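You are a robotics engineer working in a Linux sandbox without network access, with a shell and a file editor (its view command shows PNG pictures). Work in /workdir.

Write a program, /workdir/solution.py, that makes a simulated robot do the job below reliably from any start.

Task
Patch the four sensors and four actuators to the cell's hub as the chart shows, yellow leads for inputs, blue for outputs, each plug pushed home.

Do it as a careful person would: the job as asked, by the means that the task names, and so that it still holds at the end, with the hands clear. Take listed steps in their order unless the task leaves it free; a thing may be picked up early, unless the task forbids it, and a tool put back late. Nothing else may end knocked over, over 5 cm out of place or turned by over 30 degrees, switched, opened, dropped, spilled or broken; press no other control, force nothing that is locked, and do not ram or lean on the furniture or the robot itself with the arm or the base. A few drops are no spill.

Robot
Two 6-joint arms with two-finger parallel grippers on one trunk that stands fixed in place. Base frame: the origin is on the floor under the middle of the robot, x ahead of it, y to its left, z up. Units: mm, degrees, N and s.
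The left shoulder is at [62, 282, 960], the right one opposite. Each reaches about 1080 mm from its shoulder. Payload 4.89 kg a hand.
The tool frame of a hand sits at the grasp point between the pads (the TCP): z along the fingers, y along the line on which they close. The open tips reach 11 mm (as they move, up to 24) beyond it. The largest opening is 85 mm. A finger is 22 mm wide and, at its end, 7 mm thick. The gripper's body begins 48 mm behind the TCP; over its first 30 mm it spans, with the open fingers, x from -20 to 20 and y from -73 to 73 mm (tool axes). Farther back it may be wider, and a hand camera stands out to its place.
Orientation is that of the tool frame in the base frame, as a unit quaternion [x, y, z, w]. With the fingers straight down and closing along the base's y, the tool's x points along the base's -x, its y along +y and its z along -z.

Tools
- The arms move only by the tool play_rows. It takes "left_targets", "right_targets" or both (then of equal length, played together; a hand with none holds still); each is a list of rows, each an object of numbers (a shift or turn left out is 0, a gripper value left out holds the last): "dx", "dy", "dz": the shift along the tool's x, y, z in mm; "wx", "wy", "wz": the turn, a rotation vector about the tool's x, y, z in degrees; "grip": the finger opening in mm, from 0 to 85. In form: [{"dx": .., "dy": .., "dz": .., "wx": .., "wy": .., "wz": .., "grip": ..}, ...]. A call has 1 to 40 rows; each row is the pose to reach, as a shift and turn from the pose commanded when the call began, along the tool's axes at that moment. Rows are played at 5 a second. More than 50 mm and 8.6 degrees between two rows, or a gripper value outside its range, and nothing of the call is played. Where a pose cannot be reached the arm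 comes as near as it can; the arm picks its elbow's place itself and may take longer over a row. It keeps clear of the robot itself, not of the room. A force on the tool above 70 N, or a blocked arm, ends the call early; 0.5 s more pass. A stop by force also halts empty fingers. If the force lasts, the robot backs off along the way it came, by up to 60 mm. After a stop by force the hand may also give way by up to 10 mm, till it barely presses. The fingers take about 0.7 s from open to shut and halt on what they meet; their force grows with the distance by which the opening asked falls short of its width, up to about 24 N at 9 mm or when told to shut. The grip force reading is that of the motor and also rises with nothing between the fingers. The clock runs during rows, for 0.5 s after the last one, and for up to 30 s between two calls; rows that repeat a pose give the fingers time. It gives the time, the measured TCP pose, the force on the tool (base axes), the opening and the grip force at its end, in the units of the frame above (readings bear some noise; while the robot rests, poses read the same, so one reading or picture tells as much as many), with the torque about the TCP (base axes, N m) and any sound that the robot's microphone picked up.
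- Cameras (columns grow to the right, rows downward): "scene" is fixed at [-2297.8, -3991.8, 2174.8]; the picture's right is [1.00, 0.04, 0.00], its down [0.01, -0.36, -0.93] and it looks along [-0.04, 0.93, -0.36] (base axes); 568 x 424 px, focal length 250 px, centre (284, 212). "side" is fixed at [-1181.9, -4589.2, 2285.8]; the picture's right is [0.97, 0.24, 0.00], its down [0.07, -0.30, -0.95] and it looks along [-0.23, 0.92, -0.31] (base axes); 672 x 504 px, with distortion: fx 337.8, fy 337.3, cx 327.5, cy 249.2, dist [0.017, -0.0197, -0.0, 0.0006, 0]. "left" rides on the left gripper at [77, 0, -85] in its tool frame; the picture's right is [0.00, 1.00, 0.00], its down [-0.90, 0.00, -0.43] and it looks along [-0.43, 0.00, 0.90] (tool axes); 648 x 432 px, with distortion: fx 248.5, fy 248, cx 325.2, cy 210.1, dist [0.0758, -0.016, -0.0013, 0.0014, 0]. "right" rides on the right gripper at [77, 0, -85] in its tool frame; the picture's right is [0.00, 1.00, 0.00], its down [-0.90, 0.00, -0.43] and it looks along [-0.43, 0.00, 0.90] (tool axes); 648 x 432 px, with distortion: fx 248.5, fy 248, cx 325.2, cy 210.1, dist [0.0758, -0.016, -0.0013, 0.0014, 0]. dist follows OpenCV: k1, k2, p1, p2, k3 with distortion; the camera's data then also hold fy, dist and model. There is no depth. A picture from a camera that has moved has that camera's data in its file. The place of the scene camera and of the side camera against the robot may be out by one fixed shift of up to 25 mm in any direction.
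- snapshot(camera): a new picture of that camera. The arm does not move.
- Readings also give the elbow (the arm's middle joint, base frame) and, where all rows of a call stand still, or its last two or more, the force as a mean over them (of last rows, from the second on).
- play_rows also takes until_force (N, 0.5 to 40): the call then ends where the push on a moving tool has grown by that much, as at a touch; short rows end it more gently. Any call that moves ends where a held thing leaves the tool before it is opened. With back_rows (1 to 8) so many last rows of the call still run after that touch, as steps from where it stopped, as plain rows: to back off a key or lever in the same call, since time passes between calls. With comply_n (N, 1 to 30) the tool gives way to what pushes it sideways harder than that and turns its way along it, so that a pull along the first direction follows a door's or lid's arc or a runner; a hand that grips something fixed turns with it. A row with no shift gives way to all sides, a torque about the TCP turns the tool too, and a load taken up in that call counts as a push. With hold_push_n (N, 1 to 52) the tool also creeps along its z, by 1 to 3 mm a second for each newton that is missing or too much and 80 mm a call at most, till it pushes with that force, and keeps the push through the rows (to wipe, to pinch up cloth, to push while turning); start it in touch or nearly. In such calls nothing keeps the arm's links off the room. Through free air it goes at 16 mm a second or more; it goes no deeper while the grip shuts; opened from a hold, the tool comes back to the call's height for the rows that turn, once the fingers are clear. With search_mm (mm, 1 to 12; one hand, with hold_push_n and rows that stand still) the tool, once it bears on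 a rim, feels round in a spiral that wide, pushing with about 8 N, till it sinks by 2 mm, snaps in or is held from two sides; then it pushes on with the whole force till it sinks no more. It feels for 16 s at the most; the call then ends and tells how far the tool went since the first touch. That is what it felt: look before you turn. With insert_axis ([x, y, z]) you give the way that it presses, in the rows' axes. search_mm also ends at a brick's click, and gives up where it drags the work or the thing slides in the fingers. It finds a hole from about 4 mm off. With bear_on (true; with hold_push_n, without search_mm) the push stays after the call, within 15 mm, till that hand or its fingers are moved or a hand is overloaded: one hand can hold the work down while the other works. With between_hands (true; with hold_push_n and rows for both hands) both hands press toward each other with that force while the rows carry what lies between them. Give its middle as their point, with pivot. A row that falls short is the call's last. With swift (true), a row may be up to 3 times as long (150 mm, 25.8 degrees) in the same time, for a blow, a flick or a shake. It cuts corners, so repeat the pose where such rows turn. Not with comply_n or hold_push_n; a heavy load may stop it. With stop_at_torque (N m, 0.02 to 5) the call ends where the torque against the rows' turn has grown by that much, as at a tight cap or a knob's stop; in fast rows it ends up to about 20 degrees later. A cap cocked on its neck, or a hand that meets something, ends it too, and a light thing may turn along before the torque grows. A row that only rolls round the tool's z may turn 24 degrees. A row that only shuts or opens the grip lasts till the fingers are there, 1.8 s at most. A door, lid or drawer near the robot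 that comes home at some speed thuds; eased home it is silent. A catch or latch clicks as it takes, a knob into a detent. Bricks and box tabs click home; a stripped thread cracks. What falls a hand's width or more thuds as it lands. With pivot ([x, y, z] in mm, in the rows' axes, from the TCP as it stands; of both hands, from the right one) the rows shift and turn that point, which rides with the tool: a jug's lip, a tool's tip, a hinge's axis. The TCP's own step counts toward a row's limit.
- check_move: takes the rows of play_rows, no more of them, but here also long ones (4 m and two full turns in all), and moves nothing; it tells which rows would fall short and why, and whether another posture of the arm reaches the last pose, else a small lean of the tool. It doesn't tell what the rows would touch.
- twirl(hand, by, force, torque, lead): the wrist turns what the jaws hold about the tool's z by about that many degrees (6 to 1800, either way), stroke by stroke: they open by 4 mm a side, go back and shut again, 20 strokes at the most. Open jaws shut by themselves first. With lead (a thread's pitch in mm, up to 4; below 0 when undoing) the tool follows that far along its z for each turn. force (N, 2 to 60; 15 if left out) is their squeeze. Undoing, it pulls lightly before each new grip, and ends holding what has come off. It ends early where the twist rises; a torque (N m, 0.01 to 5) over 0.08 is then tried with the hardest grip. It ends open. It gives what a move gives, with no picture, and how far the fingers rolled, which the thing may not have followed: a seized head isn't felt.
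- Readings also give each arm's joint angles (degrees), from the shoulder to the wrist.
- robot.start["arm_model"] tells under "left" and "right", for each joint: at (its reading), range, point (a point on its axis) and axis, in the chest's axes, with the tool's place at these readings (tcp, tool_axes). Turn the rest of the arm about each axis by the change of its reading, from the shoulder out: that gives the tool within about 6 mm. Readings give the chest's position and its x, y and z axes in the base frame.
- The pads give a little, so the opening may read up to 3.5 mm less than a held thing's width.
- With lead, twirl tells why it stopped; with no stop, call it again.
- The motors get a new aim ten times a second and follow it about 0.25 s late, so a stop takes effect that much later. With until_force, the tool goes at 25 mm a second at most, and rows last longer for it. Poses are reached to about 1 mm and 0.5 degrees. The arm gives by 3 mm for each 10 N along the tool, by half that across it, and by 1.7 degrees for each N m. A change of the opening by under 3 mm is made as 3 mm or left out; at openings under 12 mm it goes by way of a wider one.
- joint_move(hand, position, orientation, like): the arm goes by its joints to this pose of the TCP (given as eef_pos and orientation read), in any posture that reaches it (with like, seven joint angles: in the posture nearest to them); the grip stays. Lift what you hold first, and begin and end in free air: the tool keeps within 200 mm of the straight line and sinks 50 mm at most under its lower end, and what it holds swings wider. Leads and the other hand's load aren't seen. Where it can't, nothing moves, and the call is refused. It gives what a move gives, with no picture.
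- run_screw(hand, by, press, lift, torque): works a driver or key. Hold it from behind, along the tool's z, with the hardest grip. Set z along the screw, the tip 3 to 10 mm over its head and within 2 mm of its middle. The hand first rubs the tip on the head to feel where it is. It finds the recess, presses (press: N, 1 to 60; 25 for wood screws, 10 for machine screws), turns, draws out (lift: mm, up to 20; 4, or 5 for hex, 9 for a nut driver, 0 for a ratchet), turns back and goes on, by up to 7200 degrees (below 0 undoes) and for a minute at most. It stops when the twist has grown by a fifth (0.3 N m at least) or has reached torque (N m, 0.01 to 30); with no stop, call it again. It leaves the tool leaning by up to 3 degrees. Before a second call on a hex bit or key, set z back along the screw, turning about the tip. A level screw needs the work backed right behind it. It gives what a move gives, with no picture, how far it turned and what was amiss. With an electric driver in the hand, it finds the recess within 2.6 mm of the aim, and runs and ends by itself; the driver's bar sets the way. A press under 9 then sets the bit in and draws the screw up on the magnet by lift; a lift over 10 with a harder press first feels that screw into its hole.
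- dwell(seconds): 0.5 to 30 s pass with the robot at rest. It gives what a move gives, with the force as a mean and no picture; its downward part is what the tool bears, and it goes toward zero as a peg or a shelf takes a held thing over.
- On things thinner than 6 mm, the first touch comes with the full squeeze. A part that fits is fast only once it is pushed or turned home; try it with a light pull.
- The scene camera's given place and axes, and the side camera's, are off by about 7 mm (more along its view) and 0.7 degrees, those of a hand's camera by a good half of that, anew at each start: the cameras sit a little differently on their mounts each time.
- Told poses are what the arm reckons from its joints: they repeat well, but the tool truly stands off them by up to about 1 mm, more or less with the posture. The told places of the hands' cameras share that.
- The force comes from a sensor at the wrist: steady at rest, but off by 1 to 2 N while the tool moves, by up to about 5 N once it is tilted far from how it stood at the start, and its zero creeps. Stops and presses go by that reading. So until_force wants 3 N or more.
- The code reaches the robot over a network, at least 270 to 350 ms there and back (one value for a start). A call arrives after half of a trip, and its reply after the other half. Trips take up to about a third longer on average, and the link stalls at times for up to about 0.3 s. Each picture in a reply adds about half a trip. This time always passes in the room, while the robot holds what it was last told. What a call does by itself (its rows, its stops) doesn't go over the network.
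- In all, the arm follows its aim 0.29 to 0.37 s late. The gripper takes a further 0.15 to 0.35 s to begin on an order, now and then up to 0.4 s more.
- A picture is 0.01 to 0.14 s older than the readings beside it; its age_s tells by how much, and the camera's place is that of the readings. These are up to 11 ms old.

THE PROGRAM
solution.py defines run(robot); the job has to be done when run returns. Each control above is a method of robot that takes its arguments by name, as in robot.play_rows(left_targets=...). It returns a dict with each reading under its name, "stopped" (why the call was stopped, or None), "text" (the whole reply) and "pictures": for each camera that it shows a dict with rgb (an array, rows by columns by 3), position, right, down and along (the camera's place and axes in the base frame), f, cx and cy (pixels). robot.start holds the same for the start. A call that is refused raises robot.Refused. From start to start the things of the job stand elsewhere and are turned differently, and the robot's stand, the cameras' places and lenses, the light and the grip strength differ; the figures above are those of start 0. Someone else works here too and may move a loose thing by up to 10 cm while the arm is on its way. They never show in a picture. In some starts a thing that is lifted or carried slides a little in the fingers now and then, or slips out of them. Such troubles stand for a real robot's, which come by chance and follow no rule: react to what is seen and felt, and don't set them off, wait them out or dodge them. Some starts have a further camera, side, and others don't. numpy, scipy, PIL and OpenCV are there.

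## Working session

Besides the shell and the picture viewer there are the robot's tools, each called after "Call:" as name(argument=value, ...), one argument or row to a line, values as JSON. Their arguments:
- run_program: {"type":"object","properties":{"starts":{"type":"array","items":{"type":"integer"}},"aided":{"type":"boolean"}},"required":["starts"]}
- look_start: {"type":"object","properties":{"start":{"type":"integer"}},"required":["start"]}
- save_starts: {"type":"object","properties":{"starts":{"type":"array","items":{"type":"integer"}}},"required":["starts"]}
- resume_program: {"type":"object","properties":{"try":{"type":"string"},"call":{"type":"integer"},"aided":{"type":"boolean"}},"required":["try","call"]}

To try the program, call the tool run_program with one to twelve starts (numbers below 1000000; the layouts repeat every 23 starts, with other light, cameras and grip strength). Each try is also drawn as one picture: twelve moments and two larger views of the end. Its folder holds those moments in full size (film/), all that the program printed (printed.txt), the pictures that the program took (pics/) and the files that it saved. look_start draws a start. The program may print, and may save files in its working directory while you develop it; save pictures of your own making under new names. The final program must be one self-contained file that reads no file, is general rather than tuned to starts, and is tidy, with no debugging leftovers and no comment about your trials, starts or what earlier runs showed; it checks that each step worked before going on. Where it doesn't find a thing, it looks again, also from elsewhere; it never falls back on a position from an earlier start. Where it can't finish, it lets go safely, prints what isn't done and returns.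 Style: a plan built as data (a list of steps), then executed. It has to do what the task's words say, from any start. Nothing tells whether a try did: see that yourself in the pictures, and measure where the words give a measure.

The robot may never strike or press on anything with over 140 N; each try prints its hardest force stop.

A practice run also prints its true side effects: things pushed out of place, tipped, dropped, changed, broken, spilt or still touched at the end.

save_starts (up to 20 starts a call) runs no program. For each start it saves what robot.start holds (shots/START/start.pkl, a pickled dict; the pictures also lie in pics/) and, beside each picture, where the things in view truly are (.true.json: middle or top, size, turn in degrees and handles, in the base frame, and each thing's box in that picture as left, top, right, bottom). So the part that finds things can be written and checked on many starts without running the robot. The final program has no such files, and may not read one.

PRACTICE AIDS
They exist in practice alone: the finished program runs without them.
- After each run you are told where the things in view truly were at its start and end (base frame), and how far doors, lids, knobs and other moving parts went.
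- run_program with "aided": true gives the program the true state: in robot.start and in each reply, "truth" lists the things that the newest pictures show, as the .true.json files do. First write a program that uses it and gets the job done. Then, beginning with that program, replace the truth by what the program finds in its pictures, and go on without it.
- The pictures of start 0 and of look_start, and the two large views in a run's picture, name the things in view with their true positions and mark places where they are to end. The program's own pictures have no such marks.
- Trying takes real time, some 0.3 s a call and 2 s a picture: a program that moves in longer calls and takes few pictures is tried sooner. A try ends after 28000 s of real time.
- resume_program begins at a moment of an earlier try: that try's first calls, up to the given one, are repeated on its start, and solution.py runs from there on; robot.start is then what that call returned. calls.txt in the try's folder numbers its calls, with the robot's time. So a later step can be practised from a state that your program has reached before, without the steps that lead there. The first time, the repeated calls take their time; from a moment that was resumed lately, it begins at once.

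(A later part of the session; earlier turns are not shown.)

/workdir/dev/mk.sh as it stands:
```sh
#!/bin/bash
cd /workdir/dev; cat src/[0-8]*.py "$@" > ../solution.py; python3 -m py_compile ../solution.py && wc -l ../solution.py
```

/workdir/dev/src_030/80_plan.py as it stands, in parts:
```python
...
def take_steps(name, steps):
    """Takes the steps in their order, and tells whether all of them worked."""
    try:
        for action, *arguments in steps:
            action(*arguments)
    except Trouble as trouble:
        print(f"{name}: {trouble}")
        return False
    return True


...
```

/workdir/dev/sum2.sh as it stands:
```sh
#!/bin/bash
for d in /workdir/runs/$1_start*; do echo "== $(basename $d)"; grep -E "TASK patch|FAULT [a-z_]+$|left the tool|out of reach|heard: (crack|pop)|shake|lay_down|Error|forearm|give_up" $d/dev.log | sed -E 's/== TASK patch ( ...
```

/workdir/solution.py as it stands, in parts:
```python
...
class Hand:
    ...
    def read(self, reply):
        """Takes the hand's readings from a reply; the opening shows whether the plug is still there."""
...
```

Call:
run_program(
  starts=[200,201,202,203,204,205,206,207,208,209,210,218],
)

```text
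start 200: the program ran to its end; ended at 1109 s after 475 calls; force stops 0; side effects: none; picture: runs/032_start200/film.png
truly, at the start (base frame, mm): yellow lead middle [811.0, 291.0, 743.0]; yellow plug middle [654.0, 289.0, 746.0], turned -89.0 degrees; yellow plug middle [968.0, 295.0, 746.0], turned -89.0 degrees; yellow lead middle [790.0, 330.0, 743.0]; yellow plug middle [633.0, 325.0, 746.0], turned -88.0 degrees; yellow plug middle [946.0, 337.0, 746.0], turned -88.0 degrees; yellow lead middle [824.0, 369.0, 743.0]; yellow plug middle [667.0, 366.0, 746.0], turned -88.0 degrees; yellow plug middle [980.0, 374.0, 746.0], turned -89.0 degrees; yellow lead middle [897.0, 424.0, 743.0]; yellow plug middle [744.0, 456.0, 746.0], turned -101.0 degrees; yellow plug middle [1051.0, 395.0, 746.0], turned -101.0 degrees; blue lead middle [878.0, -168.0, 743.0]; blue plug middle [722.0, -154.0, 746.0], turned -95.0 degrees; blue plug middle [1034.0, -184.0, 746.0], turned -95.0 degrees; blue lead middle [809.0, -213.0, 743.0]
truly, at the end (base frame, mm): yellow lead middle [801.0, 139.0, 836.0]; yellow plug middle [728.0, 164.0, 791.0], turned 166.0 degrees; yellow plug middle [802.0, 80.0, 791.0], turned 147.0 degrees; yellow lead middle [877.0, 136.0, 809.0]; yellow plug middle [794.0, 164.0, 791.0], turned 175.0 degrees; yellow plug middle [906.0, 80.0, 791.0], turned 153.0 degrees; yellow lead middle [916.0, 121.0, 863.0]; yellow plug middle [924.0, 163.0, 791.0], turned 174.0 degrees; yellow plug middle [854.0, 79.0, 791.0], turned 153.0 degrees; yellow lead middle [826.0, 111.0, 860.0]; yellow plug middle [859.0, 164.0, 791.0], turned 163.0 degrees; yellow plug middle [750.0, 80.0, 791.0], turned 146.0 degrees; blue lead middle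 [804.0, -4.0, 861.0]; blue plug middle [793.0, -44.0, 791.0], turned 3.0 degrees; blue plug middle [750.0, 40.0, 791.0], turned 36.0 degrees; blue lead middle [920.0, -12.0, 840.0]
truly, parts that move: brown spares box lid flap turns from 90 (shut) to 0 (open) degrees: 0 at the start, 0 to 0 on the way, 0 at the end; brown spares box lid turns from 90 (shut) to 0 (open) degrees: 0 at the start, 0 to 0 on the way, 0 at the end; brown spares box right lid wing turns from 90 (shut) to 0 (open) degrees: 0 at the start, 0 to 0 on the way, 0 at the end; brown spares box left lid wing turns from 90 (shut) to 0 (open) degrees: 0 at the start, 0 to 0 on the way, 0 at the end; brown spares box right back ear turns from 90 (shut) to 0 (open) degrees: 0 at the start, 0 to 0 on the way, 0 at the end; brown spares box back wall turns from 90 (shut) to 0 (open) degrees: -0 at the start, -0 to -0 on the way, -0 at the end; brown spares box left back ear turns from 90 (shut) to 0 (open) degrees: 0 at the start, 0 to 0 on the way, 0 at the end
All eight leads are patched.
seated 16 t 1108.9 troubles 0

start 201: the program ran to its end; ended at 1094 s after 475 calls; force stops 0; side effects: none; picture: runs/032_start201/film.png
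truly, at the start (base frame, mm): yellow lead middle [823.0, 320.0, 743.0]; yellow plug middle [666.0, 322.0, 746.0], turned -91.0 degrees; yellow plug middle [980.0, 319.0, 746.0], turned -91.0 degrees; yellow lead middle [813.0, 368.0, 743.0]; yellow plug middle [657.0, 380.0, 746.0], turned -94.0 degrees; yellow plug middle [969.0, 359.0, 746.0], turned -94.0 degrees; yellow lead middle [885.0, 435.0, 744.0]; yellow plug middle [739.0, 493.0, 747.0], turned -111.0 degrees; yellow plug middle [1032.0, 381.0, 746.0], turned -110.0 degrees; yellow lead middle [798.0, 458.0, 743.0]; yellow plug middle [643.0, 436.0, 746.0], turned -85.0 degrees; yellow plug middle [952.0, 487.0, 746.0], turned -82.0 degrees; blue lead middle [829.0, -117.0, 743.0]; blue plug middle [672.0, -116.0, 746.0], turned -91.0 degrees; blue plug middle [986.0, -121.0, 746.0], turned -91.0 degrees; blue lead middle [797.0, -160.0, 743.0]
truly, at the end (base frame, mm): yellow lead middle [881.0, 186.0, 815.0]; yellow plug middle [794.0, 214.0, 791.0], turned 163.0 degrees; yellow plug middle [906.0, 130.0, 791.0], turned 147.0 degrees; yellow lead middle [805.0, 191.0, 833.0]; yellow plug middle [729.0, 214.0, 791.0], turned 173.0 degrees; yellow plug middle [802.0, 130.0, 791.0], turned 152.0 degrees; yellow lead middle [828.0, 161.0, 858.0]; yellow plug middle [859.0, 214.0, 791.0], turned -69.0 degrees; yellow plug middle [750.0, 129.0, 791.0], turned 17.0 degrees; yellow lead middle [918.0, 164.0, 859.0]; yellow plug middle [924.0, 214.0, 791.0], turned 156.0 degrees; yellow plug middle [854.0, 129.0, 791.0], turned 153.0 degrees; blue lead middle [803.0, 43.0, 863.0]; blue plug middle [794.0, 6.0, 791.0], turned 8.0 degrees; blue plug middle [750.0, 90.0, 791.0], turned 24.0 degrees; blue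 lead middle [819.0, 29.0, 832.0]
truly, parts that move: brown spares box lid flap turns from 90 (shut) to 0 (open) degrees: 0 at the start, 0 to 0 on the way, 0 at the end; brown spares box lid turns from 90 (shut) to 0 (open) degrees: 0 at the start, 0 to 0 on the way, 0 at the end; brown spares box right lid wing turns from 90 (shut) to 0 (open) degrees: 0 at the start, 0 to 0 on the way, 0 at the end; brown spares box left lid wing turns from 90 (shut) to 0 (open) degrees: 0 at the start, 0 to 0 on the way, 0 at the end; brown spares box right back ear turns from 90 (shut) to 0 (open) degrees: 0 at the start, 0 to 0 on the way, 0 at the end; brown spares box back wall turns from 90 (shut) to 0 (open) degrees: -0 at the start, -0 to -0 on the way, -0 at the end; brown spares box left back ear turns from 90 (shut) to 0 (open) degrees: 0 at the start, 0 to 0 on the way, 0 at the end
All eight leads are patched.
seated 16 t 1094.1 troubles 0

start 202: the program ran to its end; ended at 1083 s after 478 calls; force stops 0; side effects: none; picture: runs/032_start202/film.png
truly, at the start (base frame, mm): yellow lead middle [789.0, 146.0, 744.0]; yellow plug middle [633.0, 147.0, 746.0], turned -91.0 degrees; yellow plug middle [946.0, 147.0, 747.0], turned -92.0 degrees; yellow lead middle [858.0, 145.0, 743.0]; yellow plug middle [705.0, 177.0, 746.0], turned -99.0 degrees; yellow plug middle [1011.0, 114.0, 746.0], turned -100.0 degrees; yellow lead middle [794.0, 214.0, 743.0]; yellow plug middle [637.0, 203.0, 746.0], turned -86.0 degrees; yellow plug middle [950.0, 227.0, 746.0], turned -86.0 degrees; yellow lead middle [912.0, 266.0, 743.0]; yellow plug middle [758.0, 293.0, 746.0], turned -100.0 degrees; yellow plug middle [1067.0, 241.0, 746.0],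 turned -100.0 degrees; blue lead middle [817.0, -303.0, 743.0]; blue plug middle [660.0, -308.0, 746.0], turned -89.0 degrees; blue plug middle [974.0, -300.0, 746.0], turned -89.0 degrees; blue lead middle [796.0, -359.0, 743.0]
truly, at the end (base frame, mm): yellow lead middle [882.0, -12.0, 817.0]; yellow plug middle [794.0, 14.0, 791.0], turned 163.0 degrees; yellow plug middle [906.0, -70.0, 791.0], turned 151.0 degrees; yellow lead middle [825.0, -29.0, 863.0]; yellow plug middle [858.0, 14.0, 792.0], turned 173.0 degrees; yellow plug middle [750.0, -70.0, 791.0], turned 153.0 degrees; yellow lead middle [916.0, -27.0, 864.0]; yellow plug middle [923.0, 14.0, 791.0], turned 172.0 degrees; yellow plug middle [854.0, -70.0, 791.0], turned 153.0 degrees; yellow lead middle [801.0, -13.0, 837.0]; yellow plug middle [729.0, 14.0, 791.0], turned 162.0 degrees; yellow plug middle [802.0, -70.0, 791.0], turned 146.0 degrees; blue lead middle [803.0, -159.0, 862.0]; blue plug middle [793.0, -194.0, 791.0], turned 6.0 degrees; blue plug middle [750.0, -110.0, 791.0], turned 27.0 degrees; blue lead middle [819.0, -170.0, 833.0]
truly, parts that move: brown spares box lid flap turns from 90 (shut) to 0 (open) degrees: 0 at the start, 0 to 0 on the way, 0 at the end; brown spares box lid turns from 90 (shut) to 0 (open) degrees: 0 at the start, 0 to 0 on the way, 0 at the end; brown spares box right lid wing turns from 90 (shut) to 0 (open) degrees: 0 at the start, 0 to 0 on the way, 0 at the end; brown spares box left lid wing turns from 90 (shut) to 0 (open) degrees: 0 at the start, 0 to 0 on the way, 0 at the end; brown spares box back wall turns from 90 (shut) to 0 (open) degrees: -0 at the start, -0 to -0 on the way, -0 at the end; brown spares box right back ear turns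 from 90 (shut) to 0 (open) degrees: 0 at the start, 0 to 0 on the way, 0 at the end; brown spares box left back ear turns from 90 (shut) to 0 (open) degrees: 0 at the start, 0 to 0 on the way, 0 at the end
All eight leads are patched.
seated 16 t 1082.8 troubles 0

start 203: the program ran to its end; ended at 1105 s after 477 calls; force stops 0; side effects: none; picture: runs/032_start203/film.png
truly, at the start (base frame, mm): yellow lead middle [809.0, 218.0, 743.0]; yellow plug middle [652.0, 218.0, 746.0], turned -90.0 degrees; yellow plug middle [966.0, 220.0, 746.0], turned -90.0 degrees; yellow lead middle [783.0, 255.0, 743.0]; yellow plug middle [626.0, 252.0, 746.0], turned -89.0 degrees; yellow plug middle [940.0, 259.0, 746.0], turned -89.0 degrees; yellow lead middle [896.0, 306.0, 744.0]; yellow plug middle [745.0, 268.0, 746.0], turned -70.0 degrees; yellow plug middle [1052.0, 325.0, 746.0], turned -88.0 degrees; yellow lead middle [779.0, 324.0, 743.0]; yellow plug middle [622.0, 315.0, 746.0], turned -85.0 degrees; yellow plug middle [936.0, 333.0, 746.0], turned -87.0 degrees; blue lead middle [784.0, -193.0, 743.0]; blue plug middle [628.0, -186.0, 746.0], turned -93.0 degrees; blue plug middle [941.0, -202.0, 746.0], turned -93.0 degrees; blue lead middle [829.0, -257.0, 743.0]
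truly, at the end (base frame, mm): yellow lead middle [915.0, 66.0, 861.0]; yellow plug middle [923.0, 114.0, 791.0], turned 165.0 degrees; yellow plug middle [854.0, 29.0, 791.0], turned 147.0 degrees; yellow lead middle [878.0, 86.0, 809.0]; yellow plug middle [793.0, 114.0, 791.0], turned 174.0 degrees; yellow plug middle [906.0, 30.0, 791.0], turned 152.0 degrees; yellow lead middle [825.0, 68.0, 863.0]; yellow plug middle [859.0, 114.0, 791.0], turned 151.0 degrees; yellow plug middle [750.0, 30.0, 791.0], turned 173.0 degrees; yellow lead middle [802.0, 87.0, 837.0]; yellow plug middle [729.0, 114.0, 791.0], turned 165.0 degrees; yellow plug middle [802.0, 30.0, 791.0], turned 146.0 degrees; blue lead middle [922.0, -61.0, 809.0]; blue plug middle [859.0, -94.0, 791.0], turned 7.0 degrees; blue plug middle [906.0, -10.0, 791.0], turned 25.0 degrees; blue lead middle [882.0, -41.0, 860.0]
truly, parts that move: brown spares box lid turns from 90 (shut) to 0 (open) degrees: 0 at the start, 0 to 0 on the way, 0 at the end; brown spares box lid flap turns from 90 (shut) to 0 (open) degrees: 0 at the start, 0 to 0 on the way, 0 at the end; brown spares box right lid wing turns from 90 (shut) to 0 (open) degrees: 0 at the start, 0 to 0 on the way, 0 at the end; brown spares box left lid wing turns from 90 (shut) to 0 (open) degrees: 0 at the start, 0 to 0 on the way, 0 at the end; brown spares box back wall turns from 90 (shut) to 0 (open) degrees: -0 at the start, -0 to -0 on the way, -0 at the end; brown spares box right back ear turns from 90 (shut) to 0 (open) degrees: 0 at the start, 0 to 0 on the way, 0 at the end; brown spares box left back ear turns from 90 (shut) to 0 (open) degrees: 0 at the start, 0 to 0 on the way, 0 at the end
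All eight leads are patched.
seated 16 t 1104.5 troubles 0

start 204: the program ran to its end; ended at 1095 s after 475 calls; force stops 0; side effects: none; picture: runs/032_start204/film.png
truly, at the start (base frame, mm): yellow lead middle [791.0, 276.0, 743.0]; yellow plug middle [634.0, 276.0, 746.0], turned -89.0 degrees; yellow plug middle [947.0, 279.0, 746.0], turned -89.0 degrees; yellow lead middle [853.0, 299.0, 743.0]; yellow plug middle [696.0, 311.0, 746.0], turned -94.0 degrees; yellow plug middle [1009.0, 288.0, 746.0], turned -94.0 degrees; yellow lead middle [895.0, 405.0, 743.0]; yellow plug middle [752.0, 346.0, 746.0], turned -65.0 degrees; yellow plug middle [1047.0, 414.0, 746.0], turned -104.0 degrees; yellow lead middle [830.0, 416.0, 744.0]; yellow plug middle [694.0, 409.0, 746.0], turned -55.0 degrees; yellow plug middle [928.0, 314.0, 746.0], turned -154.0 degrees; blue lead middle [892.0, -207.0, 743.0]; blue plug middle [737.0, -185.0, 746.0], turned -100.0 degrees; blue plug middle [1046.0, -234.0, 746.0], turned -104.0 degrees; blue lead middle [774.0, -255.0, 745.0]
truly, at the end (base frame, mm): yellow lead middle [882.0, 137.0, 825.0]; yellow plug middle [794.0, 163.0, 791.0], turned 166.0 degrees; yellow plug middle [906.0, 80.0, 791.0], turned 147.0 degrees; yellow lead middle [914.0, 123.0, 865.0]; yellow plug middle [923.0, 164.0, 791.0], turned 174.0 degrees; yellow plug middle [854.0, 79.0, 791.0], turned 153.0 degrees; yellow lead middle [827.0, 118.0, 863.0]; yellow plug middle [858.0, 163.0, 791.0], turned 171.0 degrees; yellow plug middle [750.0, 80.0, 791.0], turned 157.0 degrees; yellow lead middle [802.0, 135.0, 842.0]; yellow plug middle [729.0, 163.0, 791.0], turned 154.0 degrees; yellow plug middle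 [802.0, 80.0, 791.0], turned 149.0 degrees; blue lead middle [883.0, 1.0, 862.0]; blue plug middle [924.0, -44.0, 791.0], turned 7.0 degrees; blue plug middle [802.0, 40.0, 791.0], turned 28.0 degrees; blue lead middle [925.0, -11.0, 837.0]
truly, parts that move: brown spares box lid turns from 90 (shut) to 0 (open) degrees: 0 at the start, 0 to 0 on the way, 0 at the end; brown spares box lid flap turns from 90 (shut) to 0 (open) degrees: 0 at the start, 0 to 0 on the way, 0 at the end; brown spares box right lid wing turns from 90 (shut) to 0 (open) degrees: 0 at the start, 0 to 0 on the way, 0 at the end; brown spares box left lid wing turns from 90 (shut) to 0 (open) degrees: 0 at the start, 0 to 0 on the way, 0 at the end; brown spares box back wall turns from 90 (shut) to 0 (open) degrees: -0 at the start, -0 to -0 on the way, -0 at the end; brown spares box right back ear turns from 90 (shut) to 0 (open) degrees: 0 at the start, 0 to 0 on the way, 0 at the end; brown spares box left back ear turns from 90 (shut) to 0 (open) degrees: 0 at the start, 0 to 0 on the way, 0 at the end
All eight leads are patched.
seated 16 t 1094.4 troubles 0

start 205: the program ran to its end; ended at 1134 s after 476 calls; force stops 0; side effects: none; picture: runs/032_start205/film.png
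truly, at the start (base frame, mm): yellow lead middle [808.0, 331.0, 743.0]; yellow plug middle [651.0, 332.0, 746.0], turned -90.0 degrees; yellow plug middle [964.0, 332.0, 746.0], turned -90.0 degrees; yellow lead middle [866.0, 417.0, 745.0]; yellow plug middle [715.0, 376.0, 746.0], turned -74.0 degrees; yellow plug middle [1021.0, 429.0, 746.0], turned -93.0 degrees; yellow lead middle [808.0, 407.0, 743.0]; yellow plug middle [653.0, 432.0, 746.0], turned -99.0 degrees; yellow plug middle [961.0, 372.0, 746.0], turned -108.0 degrees; yellow lead middle [871.0, 472.0, 743.0]; yellow plug middle [715.0, 476.0, 746.0], turned -91.0 degrees; yellow plug middle [1028.0, 469.0, 746.0], turned -91.0 degrees; blue lead middle [795.0, -91.0, 743.0]; blue plug middle [638.0, -78.0, 746.0], turned -95.0 degrees; blue plug middle [951.0, -107.0, 746.0], turned -95.0 degrees; blue lead middle [905.0, -134.0, 743.0]
truly, at the end (base frame, mm): yellow lead middle [918.0, 164.0, 858.0]; yellow plug middle [923.0, 214.0, 791.0], turned 161.0 degrees; yellow plug middle [854.0, 130.0, 791.0], turned 147.0 degrees; yellow lead middle [825.0, 163.0, 859.0]; yellow plug middle [858.0, 214.0, 791.0], turned -4.0 degrees; yellow plug middle [750.0, 130.0, 791.0], turned -53.0 degrees; yellow lead middle [804.0, 192.0, 834.0]; yellow plug middle [729.0, 214.0, 791.0], turned 174.0 degrees; yellow plug middle [802.0, 130.0, 791.0], turned 154.0 degrees; yellow lead middle [883.0, 188.0, 818.0]; yellow plug middle [794.0, 214.0, 791.0], turned 162.0 degrees; yellow plug middle [906.0, 130.0, 791.0], turned 150.0 degrees; blue lead middle [928.0, 38.0, 831.0]; blue plug middle [859.0, 6.0, 791.0], turned 7.0 degrees; blue plug middle [906.0, 90.0, 791.0], turned 25.0 degrees; blue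 lead middle [882.0, 59.0, 860.0]
All eight leads are patched.
seated 16 t 1133.9 troubles 0

start 206: the program ran to its end; ended at 1067 s after 482 calls; force stops 0; side effects: none; picture: runs/032_start206/film.png
truly, at the start (base frame, mm): yellow lead middle [785.0, 219.0, 743.0]; yellow plug middle [629.0, 207.0, 746.0], turned -85.0 degrees; yellow plug middle [941.0, 232.0, 746.0], turned -85.0 degrees; yellow lead middle [805.0, 271.0, 743.0]; yellow plug middle [648.0, 272.0, 746.0], turned -90.0 degrees; yellow plug middle [962.0, 273.0, 746.0], turned -90.0 degrees; yellow lead middle [835.0, 314.0, 743.0]; yellow plug middle [678.0, 308.0, 746.0], turned -88.0 degrees; yellow plug middle [991.0, 321.0, 746.0], turned -88.0 degrees; yellow lead middle [786.0, 366.0, 743.0]; yellow plug middle [630.0, 356.0, 746.0], turned -86.0 degrees; yellow plug middle [942.0, 377.0, 746.0], turned -86.0 degrees; blue lead middle [788.0, -197.0, 743.0]; blue plug middle [632.0, -188.0, 746.0], turned -94.0 degrees; blue plug middle [945.0, -208.0, 746.0], turned -94.0 degrees; blue lead middle [788.0, -248.0, 743.0]
truly, at the end (base frame, mm): yellow lead middle [826.0, 61.0, 860.0]; yellow plug middle [859.0, 113.0, 791.0], turned 163.0 degrees; yellow plug middle [750.0, 30.0, 791.0], turned 147.0 degrees; yellow lead middle [804.0, 91.0, 833.0]; yellow plug middle [729.0, 114.0, 791.0], turned 172.0 degrees; yellow plug middle [802.0, 29.0, 791.0], turned 153.0 degrees; yellow lead middle [917.0, 72.0, 864.0]; yellow plug middle [924.0, 113.0, 791.0], turned 172.0 degrees; yellow plug middle [854.0, 30.0, 791.0], turned 153.0 degrees; yellow lead middle [882.0, 86.0, 816.0]; yellow plug middle [794.0, 114.0, 791.0], turned 164.0 degrees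; yellow plug middle [906.0, 29.0, 791.0], turned 146.0 degrees; blue lead middle [923.0, -60.0, 809.0]; blue plug middle [859.0, -94.0, 791.0], turned 7.0 degrees; blue plug middle [906.0, -10.0, 791.0], turned 25.0 degrees; blue lead middle [819.0, -70.0, 833.0]
truly, parts that move: brown spares box right lid wing turns from 90 (shut) to 0 (open) degrees: 0 at the start, 0 to 0 on the way, 0 at the end; brown spares box lid flap turns from 90 (shut) to 0 (open) degrees: 0 at the start, 0 to 0 on the way, 0 at the end
All eight leads are patched.
seated 16 t 1067.2 troubles 0

start 207: the program ran to its end; ended at 1119 s after 475 calls; force stops 0; side effects: none; picture: runs/032_start207/film.png
truly, at the start (base frame, mm): yellow lead middle [809.0, 137.0, 743.0]; yellow plug middle [653.0, 137.0, 746.0], turned -89.0 degrees; yellow plug middle [966.0, 129.0, 746.0], turned -93.0 degrees; yellow lead middle [880.0, 202.0, 743.0]; yellow plug middle [723.0, 197.0, 746.0], turned -91.0 degrees; yellow plug middle [1036.0, 207.0, 746.0], turned -91.0 degrees; yellow lead middle [735.0, 188.0, 745.0]; yellow plug middle [641.0, 213.0, 747.0], turned -75.0 degrees; yellow plug middle [665.0, 150.0, 746.0], turned 78.0 degrees; yellow lead middle [802.0, 302.0, 743.0]; yellow plug middle [647.0, 327.0, 746.0], turned -99.0 degrees; yellow plug middle [957.0, 279.0, 746.0], turned -99.0 degrees; blue lead middle [799.0, -318.0, 743.0]; blue plug middle [643.0, -323.0, 746.0], turned -88.0 degrees; blue plug middle [956.0, -315.0, 746.0], turned -88.0 degrees; blue lead middle [793.0, -350.0, 743.0]
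truly, at the end (base frame, mm): yellow lead middle [802.0, -13.0, 836.0]; yellow plug middle [729.0, 14.0, 791.0], turned 171.0 degrees; yellow plug middle [802.0, -70.0, 791.0], turned 138.0 degrees; yellow lead middle [879.0, -14.0, 811.0]; yellow plug middle [794.0, 14.0, 791.0], turned 171.0 degrees; yellow plug middle [906.0, -70.0, 791.0], turned 156.0 degrees; yellow lead middle [831.0, -47.0, 851.0]; yellow plug middle [858.0, 14.0, 791.0], turned -102.0 degrees; yellow plug middle [750.0, -70.0, 791.0], turned 61.0 degrees; yellow lead middle [916.0, -35.0, 861.0]; yellow plug middle [923.0, 14.0, 791.0], turned 166.0 degrees; yellow plug middle [854.0, -71.0, 791.0], turned 146.0 degrees; blue lead middle [821.0, -169.0, 815.0]; blue plug middle [729.0, -194.0, 791.0], turned 8.0 degrees; blue plug middle [854.0, -110.0, 791.0], turned 27.0 degrees; blue lead middle [882.0, -141.0, 858.0]
All eight leads are patched.
seated 16 t 1119.3 troubles 0

start 208: the program ran to its end; ended at 1119 s after 477 calls; force stops 0; side effects: none; picture: runs/032_start208/film.png
truly, at the start (base frame, mm): yellow lead middle [815.0, 132.0, 743.0]; yellow plug middle [659.0, 123.0, 746.0], turned -86.0 degrees; yellow plug middle [972.0, 143.0, 746.0], turned -86.0 degrees; yellow lead middle [843.0, 173.0, 743.0]; yellow plug middle [687.0, 162.0, 746.0], turned -86.0 degrees; yellow plug middle [999.0, 186.0, 746.0], turned -86.0 degrees; yellow lead middle [791.0, 262.0, 744.0]; yellow plug middle [641.0, 216.0, 746.0], turned -73.0 degrees; yellow plug middle [940.0, 310.0, 747.0], turned -72.0 degrees; yellow lead middle [862.0, 296.0, 743.0]; yellow plug middle [713.0, 344.0, 746.0], turned -108.0 degrees; yellow plug middle [1011.0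, 249.0, 746.0], turned -108.0 degrees; blue lead middle [804.0, -303.0, 743.0]; blue plug middle [648.0, -307.0, 746.0], turned -89.0 degrees; blue plug middle [961.0, -300.0, 746.0], turned -89.0 degrees; blue lead middle [886.0, -460.0, 745.0]
truly, at the end (base frame, mm): yellow lead middle [882.0, -13.0, 820.0]; yellow plug middle [794.0, 14.0, 791.0], turned 162.0 degrees; yellow plug middle [906.0, -70.0, 791.0], turned 148.0 degrees; yellow lead middle [914.0, -28.0, 865.0]; yellow plug middle [923.0, 13.0, 791.0], turned 175.0 degrees; yellow plug middle [853.0, -71.0, 791.0], turned 153.0 degrees; yellow lead middle [829.0, -34.0, 860.0]; yellow plug middle [859.0, 14.0, 791.0], turned -125.0 degrees; yellow plug middle [750.0, -70.0, 791.0], turned 88.0 degrees; yellow lead middle [802.0, -12.0, 839.0]; yellow plug middle [729.0, 13.0, 791.0], turned 159.0 degrees; yellow plug middle [802.0, -70.0, 791.0], turned 152.0 degrees; blue lead middle [926.0, -162.0, 828.0]; blue plug middle [859.0, -194.0, 791.0], turned 7.0 degrees; blue plug middle [906.0, -110.0, 791.0], turned 25.0 degrees; blue lead middle [802.0, -155.0, 863.0]
All eight leads are patched.
seated 16 t 1119.3 troubles 0

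start 209: the program ran to its end; ended at 1084 s after 482 calls; force stops 0; side effects: none; picture: runs/032_start209/film.png
truly, at the start (base frame, mm): yellow lead middle [825.0, 235.0, 743.0]; yellow plug middle [668.0, 236.0, 746.0], turned -90.0 degrees; yellow plug middle [982.0, 236.0, 746.0], turned -90.0 degrees; yellow lead middle [791.0, 275.0, 743.0]; yellow plug middle [634.0, 274.0, 746.0], turned -89.0 degrees; yellow plug middle [947.0, 278.0, 746.0], turned -89.0 degrees; yellow lead middle [835.0, 313.0, 743.0]; yellow plug middle [678.0, 317.0, 746.0], turned -91.0 degrees; yellow plug middle [992.0, 311.0, 746.0], turned -91.0 degrees; yellow lead middle [812.0, 399.0, 743.0]; yellow plug middle [661.0, 358.0, 746.0], turned -74.0 degrees; yellow plug middle [963.0, 442.0, 746.0], turned -74.0 degrees; blue lead middle [895.0, -198.0, 743.0]; blue plug middle [739.0, -215.0, 746.0], turned -84.0 degrees; blue plug middle [1049.0, -170.0, 746.0], turned -74.0 degrees; blue lead middle [825.0, -227.0, 743.0]
truly, at the end (base frame, mm): yellow lead middle [916.0, 67.0, 861.0]; yellow plug middle [924.0, 114.0, 791.0], turned 164.0 degrees; yellow plug middle [854.0, 30.0, 791.0], turned 149.0 degrees; yellow lead middle [877.0, 86.0, 808.0]; yellow plug middle [794.0, 114.0, 791.0], turned 174.0 degrees; yellow plug middle [906.0, 30.0, 791.0], turned 152.0 degrees; yellow lead middle [804.0, 92.0, 833.0]; yellow plug middle [729.0, 114.0, 791.0], turned 173.0 degrees; yellow plug middle [802.0, 29.0, 791.0], turned 153.0 degrees; yellow lead middle [825.0, 62.0, 861.0]; yellow plug middle [858.0, 114.0, 791.0], turned 163.0 degrees; yellow plug middle [750.0, 30.0, 791.0], turned 149.0 degrees; blue lead middle [803.0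, -58.0, 862.0]; blue plug middle [794.0, -94.0, 791.0], turned -2.0 degrees; blue plug middle [750.0, -10.0, 791.0], turned 32.0 degrees; blue lead middle [921.0, -63.0, 842.0]
truly, parts that move: brown spares box lid turns from 90 (shut) to 0 (open) degrees: 0 at the start, 0 to 0 on the way, 0 at the end; brown spares box lid flap turns from 90 (shut) to 0 (open) degrees: 0 at the start, 0 to 0 on the way, 0 at the end; brown spares box right lid wing turns from 90 (shut) to 0 (open) degrees: 0 at the start, 0 to 0 on the way, 0 at the end; brown spares box left lid wing turns from 90 (shut) to 0 (open) degrees: 0 at the start, 0 to 0 on the way, 0 at the end; brown spares box back wall turns from 90 (shut) to 0 (open) degrees: -0 at the start, -0 to -0 on the way, -0 at the end; brown spares box right back ear turns from 90 (shut) to 0 (open) degrees: 0 at the start, 0 to 0 on the way, 0 at the end; brown spares box left back ear turns from 90 (shut) to 0 (open) degrees: 0 at the start, 0 to 0 on the way, 0 at the end
All eight leads are patched.
seated 16 t 1083.4 troubles 0

start 210: the program ran to its end; ended at 1105 s after 479 calls; force stops 0; side effects: none; picture: runs/032_start210/film.png
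truly, at the start (base frame, mm): yellow lead middle [811.0, 223.0, 743.0]; yellow plug middle [655.0, 231.0, 746.0], turned -92.0 degrees; yellow plug middle [968.0, 218.0, 746.0], turned -92.0 degrees; yellow lead middle [797.0, 262.0, 743.0]; yellow plug middle [641.0, 262.0, 746.0], turned -90.0 degrees; yellow plug middle [954.0, 263.0, 746.0], turned -90.0 degrees; yellow lead middle [882.0, 311.0, 743.0]; yellow plug middle [726.0, 297.0, 746.0], turned -84.0 degrees; yellow plug middle [1038.0, 328.0, 746.0], turned -84.0 degrees; yellow lead middle [817.0, 352.0, 743.0]; yellow plug middle [661.0, 370.0, 746.0], turned -96.0 degrees; yellow plug middle [973.0, 336.0, 746.0], turned -96.0 degrees; blue lead middle [789.0, -198.0, 743.0]; blue plug middle [633.0, -191.0, 746.0], turned -93.0 degrees; blue plug middle [946.0, -207.0, 746.0], turned -93.0 degrees; blue lead middle [816.0, -249.0, 743.0]
truly, at the end (base frame, mm): yellow lead middle [918.0, 65.0, 860.0]; yellow plug middle [924.0, 113.0, 791.0], turned 165.0 degrees; yellow plug middle [854.0, 30.0, 791.0], turned 147.0 degrees; yellow lead middle [802.0, 92.0, 838.0]; yellow plug middle [729.0, 114.0, 791.0], turned 173.0 degrees; yellow plug middle [802.0, 30.0, 791.0], turned 152.0 degrees; yellow lead middle [826.0, 68.0, 863.0]; yellow plug middle [859.0, 114.0, 791.0], turned 174.0 degrees; yellow plug middle [750.0, 30.0, 791.0], turned 153.0 degrees; yellow lead middle [882.0, 87.0, 823.0]; yellow plug middle [794.0, 114.0, 791.0], turned 161.0 degrees; yellow plug middle [906.0, 29.0, 791.0], turned 147.0 degrees; blue lead middle [925.0, -61.0, 812.0]; blue plug middle [859.0, -95.0, 791.0], turned 6.0 degrees; blue plug middle [906.0, -10.0, 791.0], turned 24.0 degrees; blue lead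 middle [882.0, -42.0, 859.0]
truly, parts that move: brown spares box right lid wing turns from 90 (shut) to 0 (open) degrees: 0 at the start, 0 to 0 on the way, 0 at the end; brown spares box lid flap turns from 90 (shut) to 0 (open) degrees: 0 at the start, 0 to 0 on the way, 0 at the end
All eight leads are patched.
seated 16 t 1105.0 troubles 0

start 218: the program ran to its end; ended at 1104 s after 475 calls; force stops 0; side effects: none; picture: runs/032_start218/film.png
truly, at the start (base frame, mm): yellow lead middle [910.0, 279.0, 746.0]; yellow plug middle [754.0, 273.0, 746.0], turned -90.0 degrees; yellow plug middle [1066.0, 295.0, 746.0], turned -87.0 degrees; yellow lead middle [880.0, 284.0, 743.0]; yellow plug middle [727.0, 315.0, 746.0], turned -99.0 degrees; yellow plug middle [1034.0, 256.0, 746.0], turned -97.0 degrees; yellow lead middle [824.0, 353.0, 743.0]; yellow plug middle [668.0, 364.0, 746.0], turned -94.0 degrees; yellow plug middle [981.0, 343.0, 746.0], turned -94.0 degrees; yellow lead middle [842.0, 451.0, 743.0]; yellow plug middle [688.0, 478.0, 746.0], turned -99.0 degrees; yellow plug middle [997.0, 426.0, 746.0], turned -99.0 degrees; blue lead middle [809.0, -174.0, 743.0]; blue plug middle [652.0, -171.0, 746.0], turned -91.0 degrees; blue plug middle [965.0, -179.0, 746.0], turned -92.0 degrees; blue lead middle [878.0, -233.0, 743.0]
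truly, at the end (base frame, mm): yellow lead middle [825.0, 113.0, 862.0]; yellow plug middle [858.0, 164.0, 791.0], turned 162.0 degrees; yellow plug middle [750.0, 80.0, 791.0], turned 155.0 degrees; yellow lead middle [804.0, 143.0, 828.0]; yellow plug middle [729.0, 164.0, 791.0], turned 176.0 degrees; yellow plug middle [802.0, 80.0, 791.0], turned 155.0 degrees; yellow lead middle [877.0, 136.0, 809.0]; yellow plug middle [794.0, 164.0, 791.0], turned 172.0 degrees; yellow plug middle [906.0, 80.0, 791.0], turned 152.0 degrees; yellow lead middle [916.0, 115.0, 860.0]; yellow plug middle [923.0, 164.0, 791.0], turned 164.0 degrees; yellow plug middle [854.0, 80.0, 791.0], turned 146.0 degrees; blue lead middle [820.0, -20.0, 816.0]; blue plug middle [729.0, -44.0, 791.0], turned 10.0 degrees; blue plug middle [854.0, 40.0, 791.0], turned 24.0 degrees; blue lead middle [804.0, 3.0, 858.0]
truly, parts that move: brown spares box lid turns from 90 (shut) to 0 (open) degrees: 0 at the start, 0 to 0 on the way, 0 at the end; brown spares box lid flap turns from 90 (shut) to 0 (open) degrees: 0 at the start, 0 to 0 on the way, 0 at the end; brown spares box right lid wing turns from 90 (shut) to 0 (open) degrees: 0 at the start, 0 to 0 on the way, 0 at the end; brown spares box left lid wing turns from 90 (shut) to 0 (open) degrees: 0 at the start, 0 to 0 on the way, 0 at the end; brown spares box right back ear turns from 90 (shut) to 0 (open) degrees: 0 at the start, 0 to 0 on the way, 0 at the end; brown spares box back wall turns from 90 (shut) to 0 (open) degrees: -0 at the start, -0 to -0 on the way, -0 at the end; brown spares box left back ear turns from 90 (shut) to 0 (open) degrees: 0 at the start, 0 to 0 on the way, 0 at the end
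All eight leads are patched.
seated 16 t 1103.5 troubles 0
```

```bash
cd /workdir/dev; grep -E "== TASK .* False|draw_clear" ../runs/032*/dev.log | sed -E 's/.*032_//; s/== TASK patch //; s/False [^:]*: //' | cut -c1-190
```

```text
(no output)
```

```bash
cd /workdir/dev; cp -r src src_032; python3 - <<'E'
p='src/80_plan.py'; s=open(p).read()
a='''    """Takes the steps in their order, and tells whether all of them worked."""'''
assert a in s
s=s.replace(a,'''    """Takes the steps in their order, and tells whether all of them worked. A fit that breaks down is trouble too."""''')
s=s.replace("    except Trouble as trouble:\n        print","    except (Trouble, ValueError) as trouble:\n        print")
open(p,'w').write(s)
E
./mk.sh; awk 'length>120{print FNR": "length}' ../solution.py; grep -nE "open\(|pickle|truth|_log|debug|TODO|start [0-9]|trial" ../solution.py; python3 - <<'E'
import ast,re,collections
src=open('/workdir/solution.py').read(); t=ast.parse(src)
words=collections.Counter(re.findall(r'[A-Za-z_]\w*',src))
names=set()
for n in ast.walk(t):
    if isinstance(n,(ast.FunctionDef,ast.ClassDef)): names.add(n.name)
    elif isinstance(n,ast.Name) and isinstance(n.ctx,ast.Store): names.add(n.id)
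    elif isinstance(n,ast.Attribute) and isinstance(n.ctx,ast.Store): names.add(n.attr)
    elif isinstance(n,ast.alias): names.add((n.asname or n.name).split('.')[-1])
print([n for n in names if words[n]<2])
E
sed -n '/^# -* grasps/,/^def catching_azimuth/p' ../solution.py | sed -n '1,22p;62,120p'; sed -n '/def easiest_pick/,/def hanging_from/p' ../solution.py
```

```text
1493 ../solution.py
[]
# ---------------------------------------------------------------- grasps

# An upright plug is held by a leaning hand, so that its cord passes beside the palm.
LEAN = 35.0
HOLD_POINT = np.array([-3.0, 0.0, 14.0])
HOLD_ABOVE_MIDDLE = 2.5
PICK_OPENING, PASS_OPENING, CATCH_OPENING = 20.0, 26.0, 44.0
EASY_PICK = 45.0
# What stands in a hand's way, as boxes (middle, half size) in the board's frame.
OBSTACLES = np.array([[(-6, 0, -36), (140, 182, 4)],
                      [(0, 0, -17), (122, 143, 17)],
                      [(22, 161, 0), (100, 16, 34)],
                      [(-100, 161, -15), (20, 16, 19)],
                      [(0, -161, 0), (122, 15, 34)],
                      [(330, 0, 0), (145, 240, 60)],
                      [(345, 0, 150), (130, 240, 150)],
                      [(400, 0, 150), (110, 900, 190)]], float)
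# A hand that takes a lying plug may tilt by (lean, pitch); its fingertips then reach so far below the plug's axis.
TILTS = [(0, 0, 5.0), (-10, 0, 3.3), (10, 0, 3.3), (0, 15, 2.4), (0, 30, 0.0)]


def leaning(azimuth, lean=LEAN):


def clearance(points, plugs):
    """How far the points stay from these plugs."""
    spines = [plug.at(np.arange(-11, 22, 4)) for plug in plugs]
    return min((cdist(points, spine).min() - PLUG_RADIUS for spine in spines), default=np.inf)


def clutter(views, point, axis):
    """The share of the fingertips' places beside this point of a lying lead that other leads take up."""
    spots = grid(np.arange(-12, 13, 4), [-19, -16, -13, -10, 10, 13, 16, 19]) @ [axis, unit(np.cross(UP, axis))]
    return min(sum(view.sample(view.tint(colour), point + spots).mean() for colour in SIDES) for view in views)


def flat_grasps(colour, plug, others, views, board):
    """Ways to take a lying lead from above, by its plug's body or else by the cord.

    Each is a cost that grows with what is in the way, the plug, a pose and the width between the fingers."""
    bench, outline = bench_height(board), hand_outline(PICK_OPENING)
    others = [other for other in others if 10 < distance(other.centre, plug.centre) < 150]
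    places = [(abs(slide) / 2, plug.at(slide), plug.axis, PLUG_RADIUS, TILTS) for slide in (0, -7, 7)]
    if plug.centre[2] < bench + 10:
        places += [(20 + 2 * n, point + 3.7 * UP, axis, CORD_RADIUS, TILTS[:1])
                   for n, (point, axis) in enumerate(trace_cord(views, colour, plug, bench + CORD_RADIUS))]
    for cost, point, axis, radius, tilts in places:
        cost += 100 * clutter(views, point, axis) + 60 * plug.misfit + angle_between(axis, axis * [1, 1, 0]) / 2
        for lean, pitch, bite in tilts:
            axes = turn(lean * axis) @ frame(np.cross(axis, np.cross(axis, UP)), axis) @ turn(-pitch * LEFT)
            pose = Pose.placing(np.array([0, 0, fingertip_reach(0) - bite]), point, axes)
            points = pose.world(outline)
            depth = intrusion(points, board)
            if depth < -1:
                crowding = 2 * max(depth + 6, 0) + 5 * max(3 - clearance(points[outline[:, 2] > 0], others), 0)
                yield cost + crowding + (abs(lean) + pitch) / 2 + abs(pose.roll) / 10, plug, pose, 2 * radius


def cord_touches(colour, views, board, side):
    """Ways, given like grasps, to set shut fingers on a lone stretch of cord on this side of the board.

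    In place of the plug stands the lead's nearest point."""
    spots = board.world(grid(np.arange(-250, 120), side * np.arange(180, 430), [-JACK_HEIGHT])[:, :, 0])
    coloured = np.min([view.sample(view.tint(colour), spots + CORD_RADIUS * UP) for view in views], axis=0)
    under, about = (cv2.boxFilter(coloured, -1, (width, 1), normalize=False) for width in (17, 27))
    least, most = cv2.erode(under, np.ones((21, 1))), cv2.dilate(about, np.ones((21, 1)))
    _, leads, boxes, _ = cv2.connectedComponentsWithStats(cv2.dilate(np.uint8(coloured > 0.3), np.ones((7, 19))))
    for spot in product(range(0, len(spots), 12), range(15, spots.shape[1], 3)):
        if least[spot] > 1.5 and most[spot] < 9:
            end = boxes[leads[spot], cv2.CC_STAT_TOP]
            pose = Pose.placing(np.array([0, 0, fingertip_reach(0)]), spots[spot], leaning(side * 90, 7))
            cost = EASY_PICK + end / 30 + abs(spot[0] - end - 55) / 15 + 2 * most[spot] - least[spot]
            yield cost, Plug(spots[end, spot[1]], -AHEAD), pose, 0.0


def catching_azimuth(hand, plug, azimuth):
    def easiest_pick(self, hand, colour, views, plugs):
        """The cheapest way in which the hand can take one of the plugs, or None. What failed before costs more."""
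        ways = [way for plug in plugs if plug.misfit < GOOD_FIT and abs(plug.axis[2]) < 0.6
                for way in flat_grasps(colour, plug, plugs, views, hand.board)]
        ways += cord_touches(colour, views, hand.board, hand.side)
        picks = [Pick(cost + sum(8 * pose.is_near(old, 180) + 8 * pose.is_near(old) for old in self.missed),
                      hand, views, plug, pose, width) for cost, plug, pose, width in ways]
        return next((pick for pick in sorted(picks)
                     if hand.reaches(pick.grasp) and hand.reaches(pick.grasp.shifted(60 * UP))), None)

    def find_lead(self, colour):
        """Looks over the bench, from place to place, till it sees a loose lead that is easy to take."""
        picks = []
        for side, view in product((SIDES[colour], -SIDES[colour]), LEAD_VIEWS):
            hand = self.rig.on_side(side)
            poses = [self.view_pose(hand, view, shift * side) for shift in (-40, 40)]
            if not all(map(hand.reaches, poses)):
                continue
            self.park(self.rig.other(hand))
            self.travel(hand, poses[0], grip=WIDE_OPEN)
            views = [hand.look(), hand.look_from(poses[1])]
            across = side * (view[1][1] + np.arange(-260, 260, 3))
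            region = self.board.position + grid(np.arange(-270, 270, 3), across, np.arange(4, 54, 3) - JACK_HEIGHT)
            plugs = [settled(plug, bench_height(hand.board)) for plug in find_plugs(views, colour, region, LEVEL_AXES)]
            picks += filter(None, [self.easiest_pick(hand, colour, views, plugs)])
            if picks and min(picks).cost < EASY_PICK:
                break
        if not picks:
            raise Trouble(f"no loose {colour} lead is in sight and in reach")
        return min(picks)

    def draw_clear(self, pick):
        """Presses lightly on a lead's cord and slides it along the bench: till its end lies before the board,
        or a little way back if it is there already."""
        hand, touch = pick.hand, pick.grasp
        self.missed.append(touch)
        self.park(self.rig.other(hand))
        self.travel(hand, touch.shifted(30 * UP), grip=0)
        hand.move(touch, stride=6, until_force=3)
        if distance(hand.pose.position, touch.position) < 17:
            length = hand.board.local(pick.plug.centre)[0] + 195
            shift = 12 * hand.side * LEFT - (min(length, 130) if length > 30 else -45) * AHEAD
            hand.move(hand.pose.shifted(shift), stride=4, hold_push_n=4)
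        hand.move(hand.pose.shifted(60 * UP), stride=20)

    def take_lead(self, jacks):
        """Picks a lead up by one plug, unless one is already in hand or in one of the jacks."""
        if self.holders() or not self.seated.isdisjoint(jacks):
            return
        colour = JACK_COLOURS[jacks[0]]
        pick = self.find_lead(colour)
        if not pick.width:
            self.draw_clear(pick)
            pick = self.find_lead(colour)
        if not pick.width:
            raise Trouble("no lead lies where the fingers can get round it")
        hand, plug = pick.hand, pick.plug
        self.missed.append(pick.grasp)
        self.park(self.rig.other(hand))
        self.travel(hand, pick.grasp.shifted(-55 * pick.grasp.axes[:, 2]), grip=50)
        close_up = hand.look()
        now = fit_plug([close_up], colour, plug, give=np.array([30, 30, 0.1]), swing=np.array([1, 1, 0.005]))
        if now.misfit > 1.5 * GOOD_FIT or distance(now.centre, plug.centre) > 4 or now.axis @ plug.axis < 0.97:
            raise Trouble("the plug no longer lies where it was seen")
        refined = settled(fit_plug([*pick.views, close_up], colour, plug), bench_height(hand.board))
        grasp = pick.grasp.shifted(refined.centre - plug.centre)
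        if intrusion(grasp.world(hand_outline(PICK_OPENING)), hand.board) > 0.5:
            raise Trouble("the plug lies nearer to the board than it seemed")
        hand.grip(PICK_OPENING)
        hand.move(grasp.shifted(22 * UP), stride=12)
        hand.move(grasp, stride=6, until_force=8)
        if distance(hand.pose.position, grasp.position) < 2.2:
            hand.grip(0)
        if not hand.pinches(pick.width):
            hand.grip(PICK_OPENING)
            hand.move(hand.pose.shifted(60 * UP), stride=20)
            raise Trouble("the fingers didn't get the lead")
        hand.plug, self.hanging_side = now.seen_from(hand.pose), hand.side
        self.missed.pop()

    @staticmethod
    def hanging_from(hand, point):
```

```bash
cd /workdir; wc -l solution.py; python3 -c "import ast,sys; ast.parse(open('solution.py').read()); print('ok')"; ls runs | tail -5; sed -n 1,80p solution.py
```

```text
1493 solution.py
ok
032_start207
032_start208
032_start209
032_start210
032_start218
"""Patches four sensors and four actuators to the cell's hub, as the chart shows.

The hands' cameras find the board and read the chart. Then, lead by lead: one hand lifts a lead from the bench, the
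other takes the hanging plug upright, they change roles for the second plug, and both plugs are pushed home till they
snap in. Lengths are in mm, angles in degrees and forces in N. The plan is at the end of the file.
"""
from dataclasses import dataclass, field
from itertools import combinations, permutations, product

import cv2
import numpy as np
from scipy.ndimage import gaussian_filter1d
from scipy.optimize import least_squares
from scipy.spatial.distance import cdist
from scipy.spatial.transform import Rotation

UP = np.array([0.0, 0.0, 1.0])
AHEAD = np.array([1.0, 0.0, 0.0])
LEFT = np.array([0.0, 1.0, 0.0])


class Trouble(Exception):
    """A step didn't work."""


# ---------------------------------------------------------------- geometry

def unit(vector):
    vector = np.asarray(vector, float)
    return vector / np.linalg.norm(vector, axis=-1, keepdims=True)


def distance(a, b):
    return float(np.linalg.norm(np.subtract(a, b)))


def heading(degrees):
    """The level direction that lies so many degrees to the left of straight ahead."""
    return np.array([np.cos(np.radians(degrees)), np.sin(np.radians(degrees)), 0.0])


def turn(rotation_vector):
    return Rotation.from_rotvec(rotation_vector, degrees=True).as_matrix()


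def turn_between(start, end):
    """The rotation vector, in the axes of start, that takes start to end."""
    return Rotation.from_matrix(start.T @ end).as_rotvec(degrees=True)


def angle_between(a, b):
    return float(np.degrees(np.arccos(np.clip(unit(a) @ unit(b), -1, 1))))


def frame(z, x):
    """Axes with this z, and an x as near to the given one as can be."""
    z = unit(z)
    x = unit(x - (x @ z) * z)
    return np.column_stack([x, np.cross(z, x), z])


def frame_about(axis):
    return frame(axis, np.eye(3)[np.argmin(np.abs(axis))])


def grid(*ranges):
    return np.stack(np.meshgrid(*ranges, indexing="ij"), -1).astype(float)


@dataclass
class Pose:
    position: np.ndarray
    axes: np.ndarray

    @staticmethod
    def placing(local, point, axes):
        """The pose with these axes that puts its own point `local` at `point`."""
        return Pose(np.asarray(point, float) - axes @ local, axes)

    def world(self, local):
```

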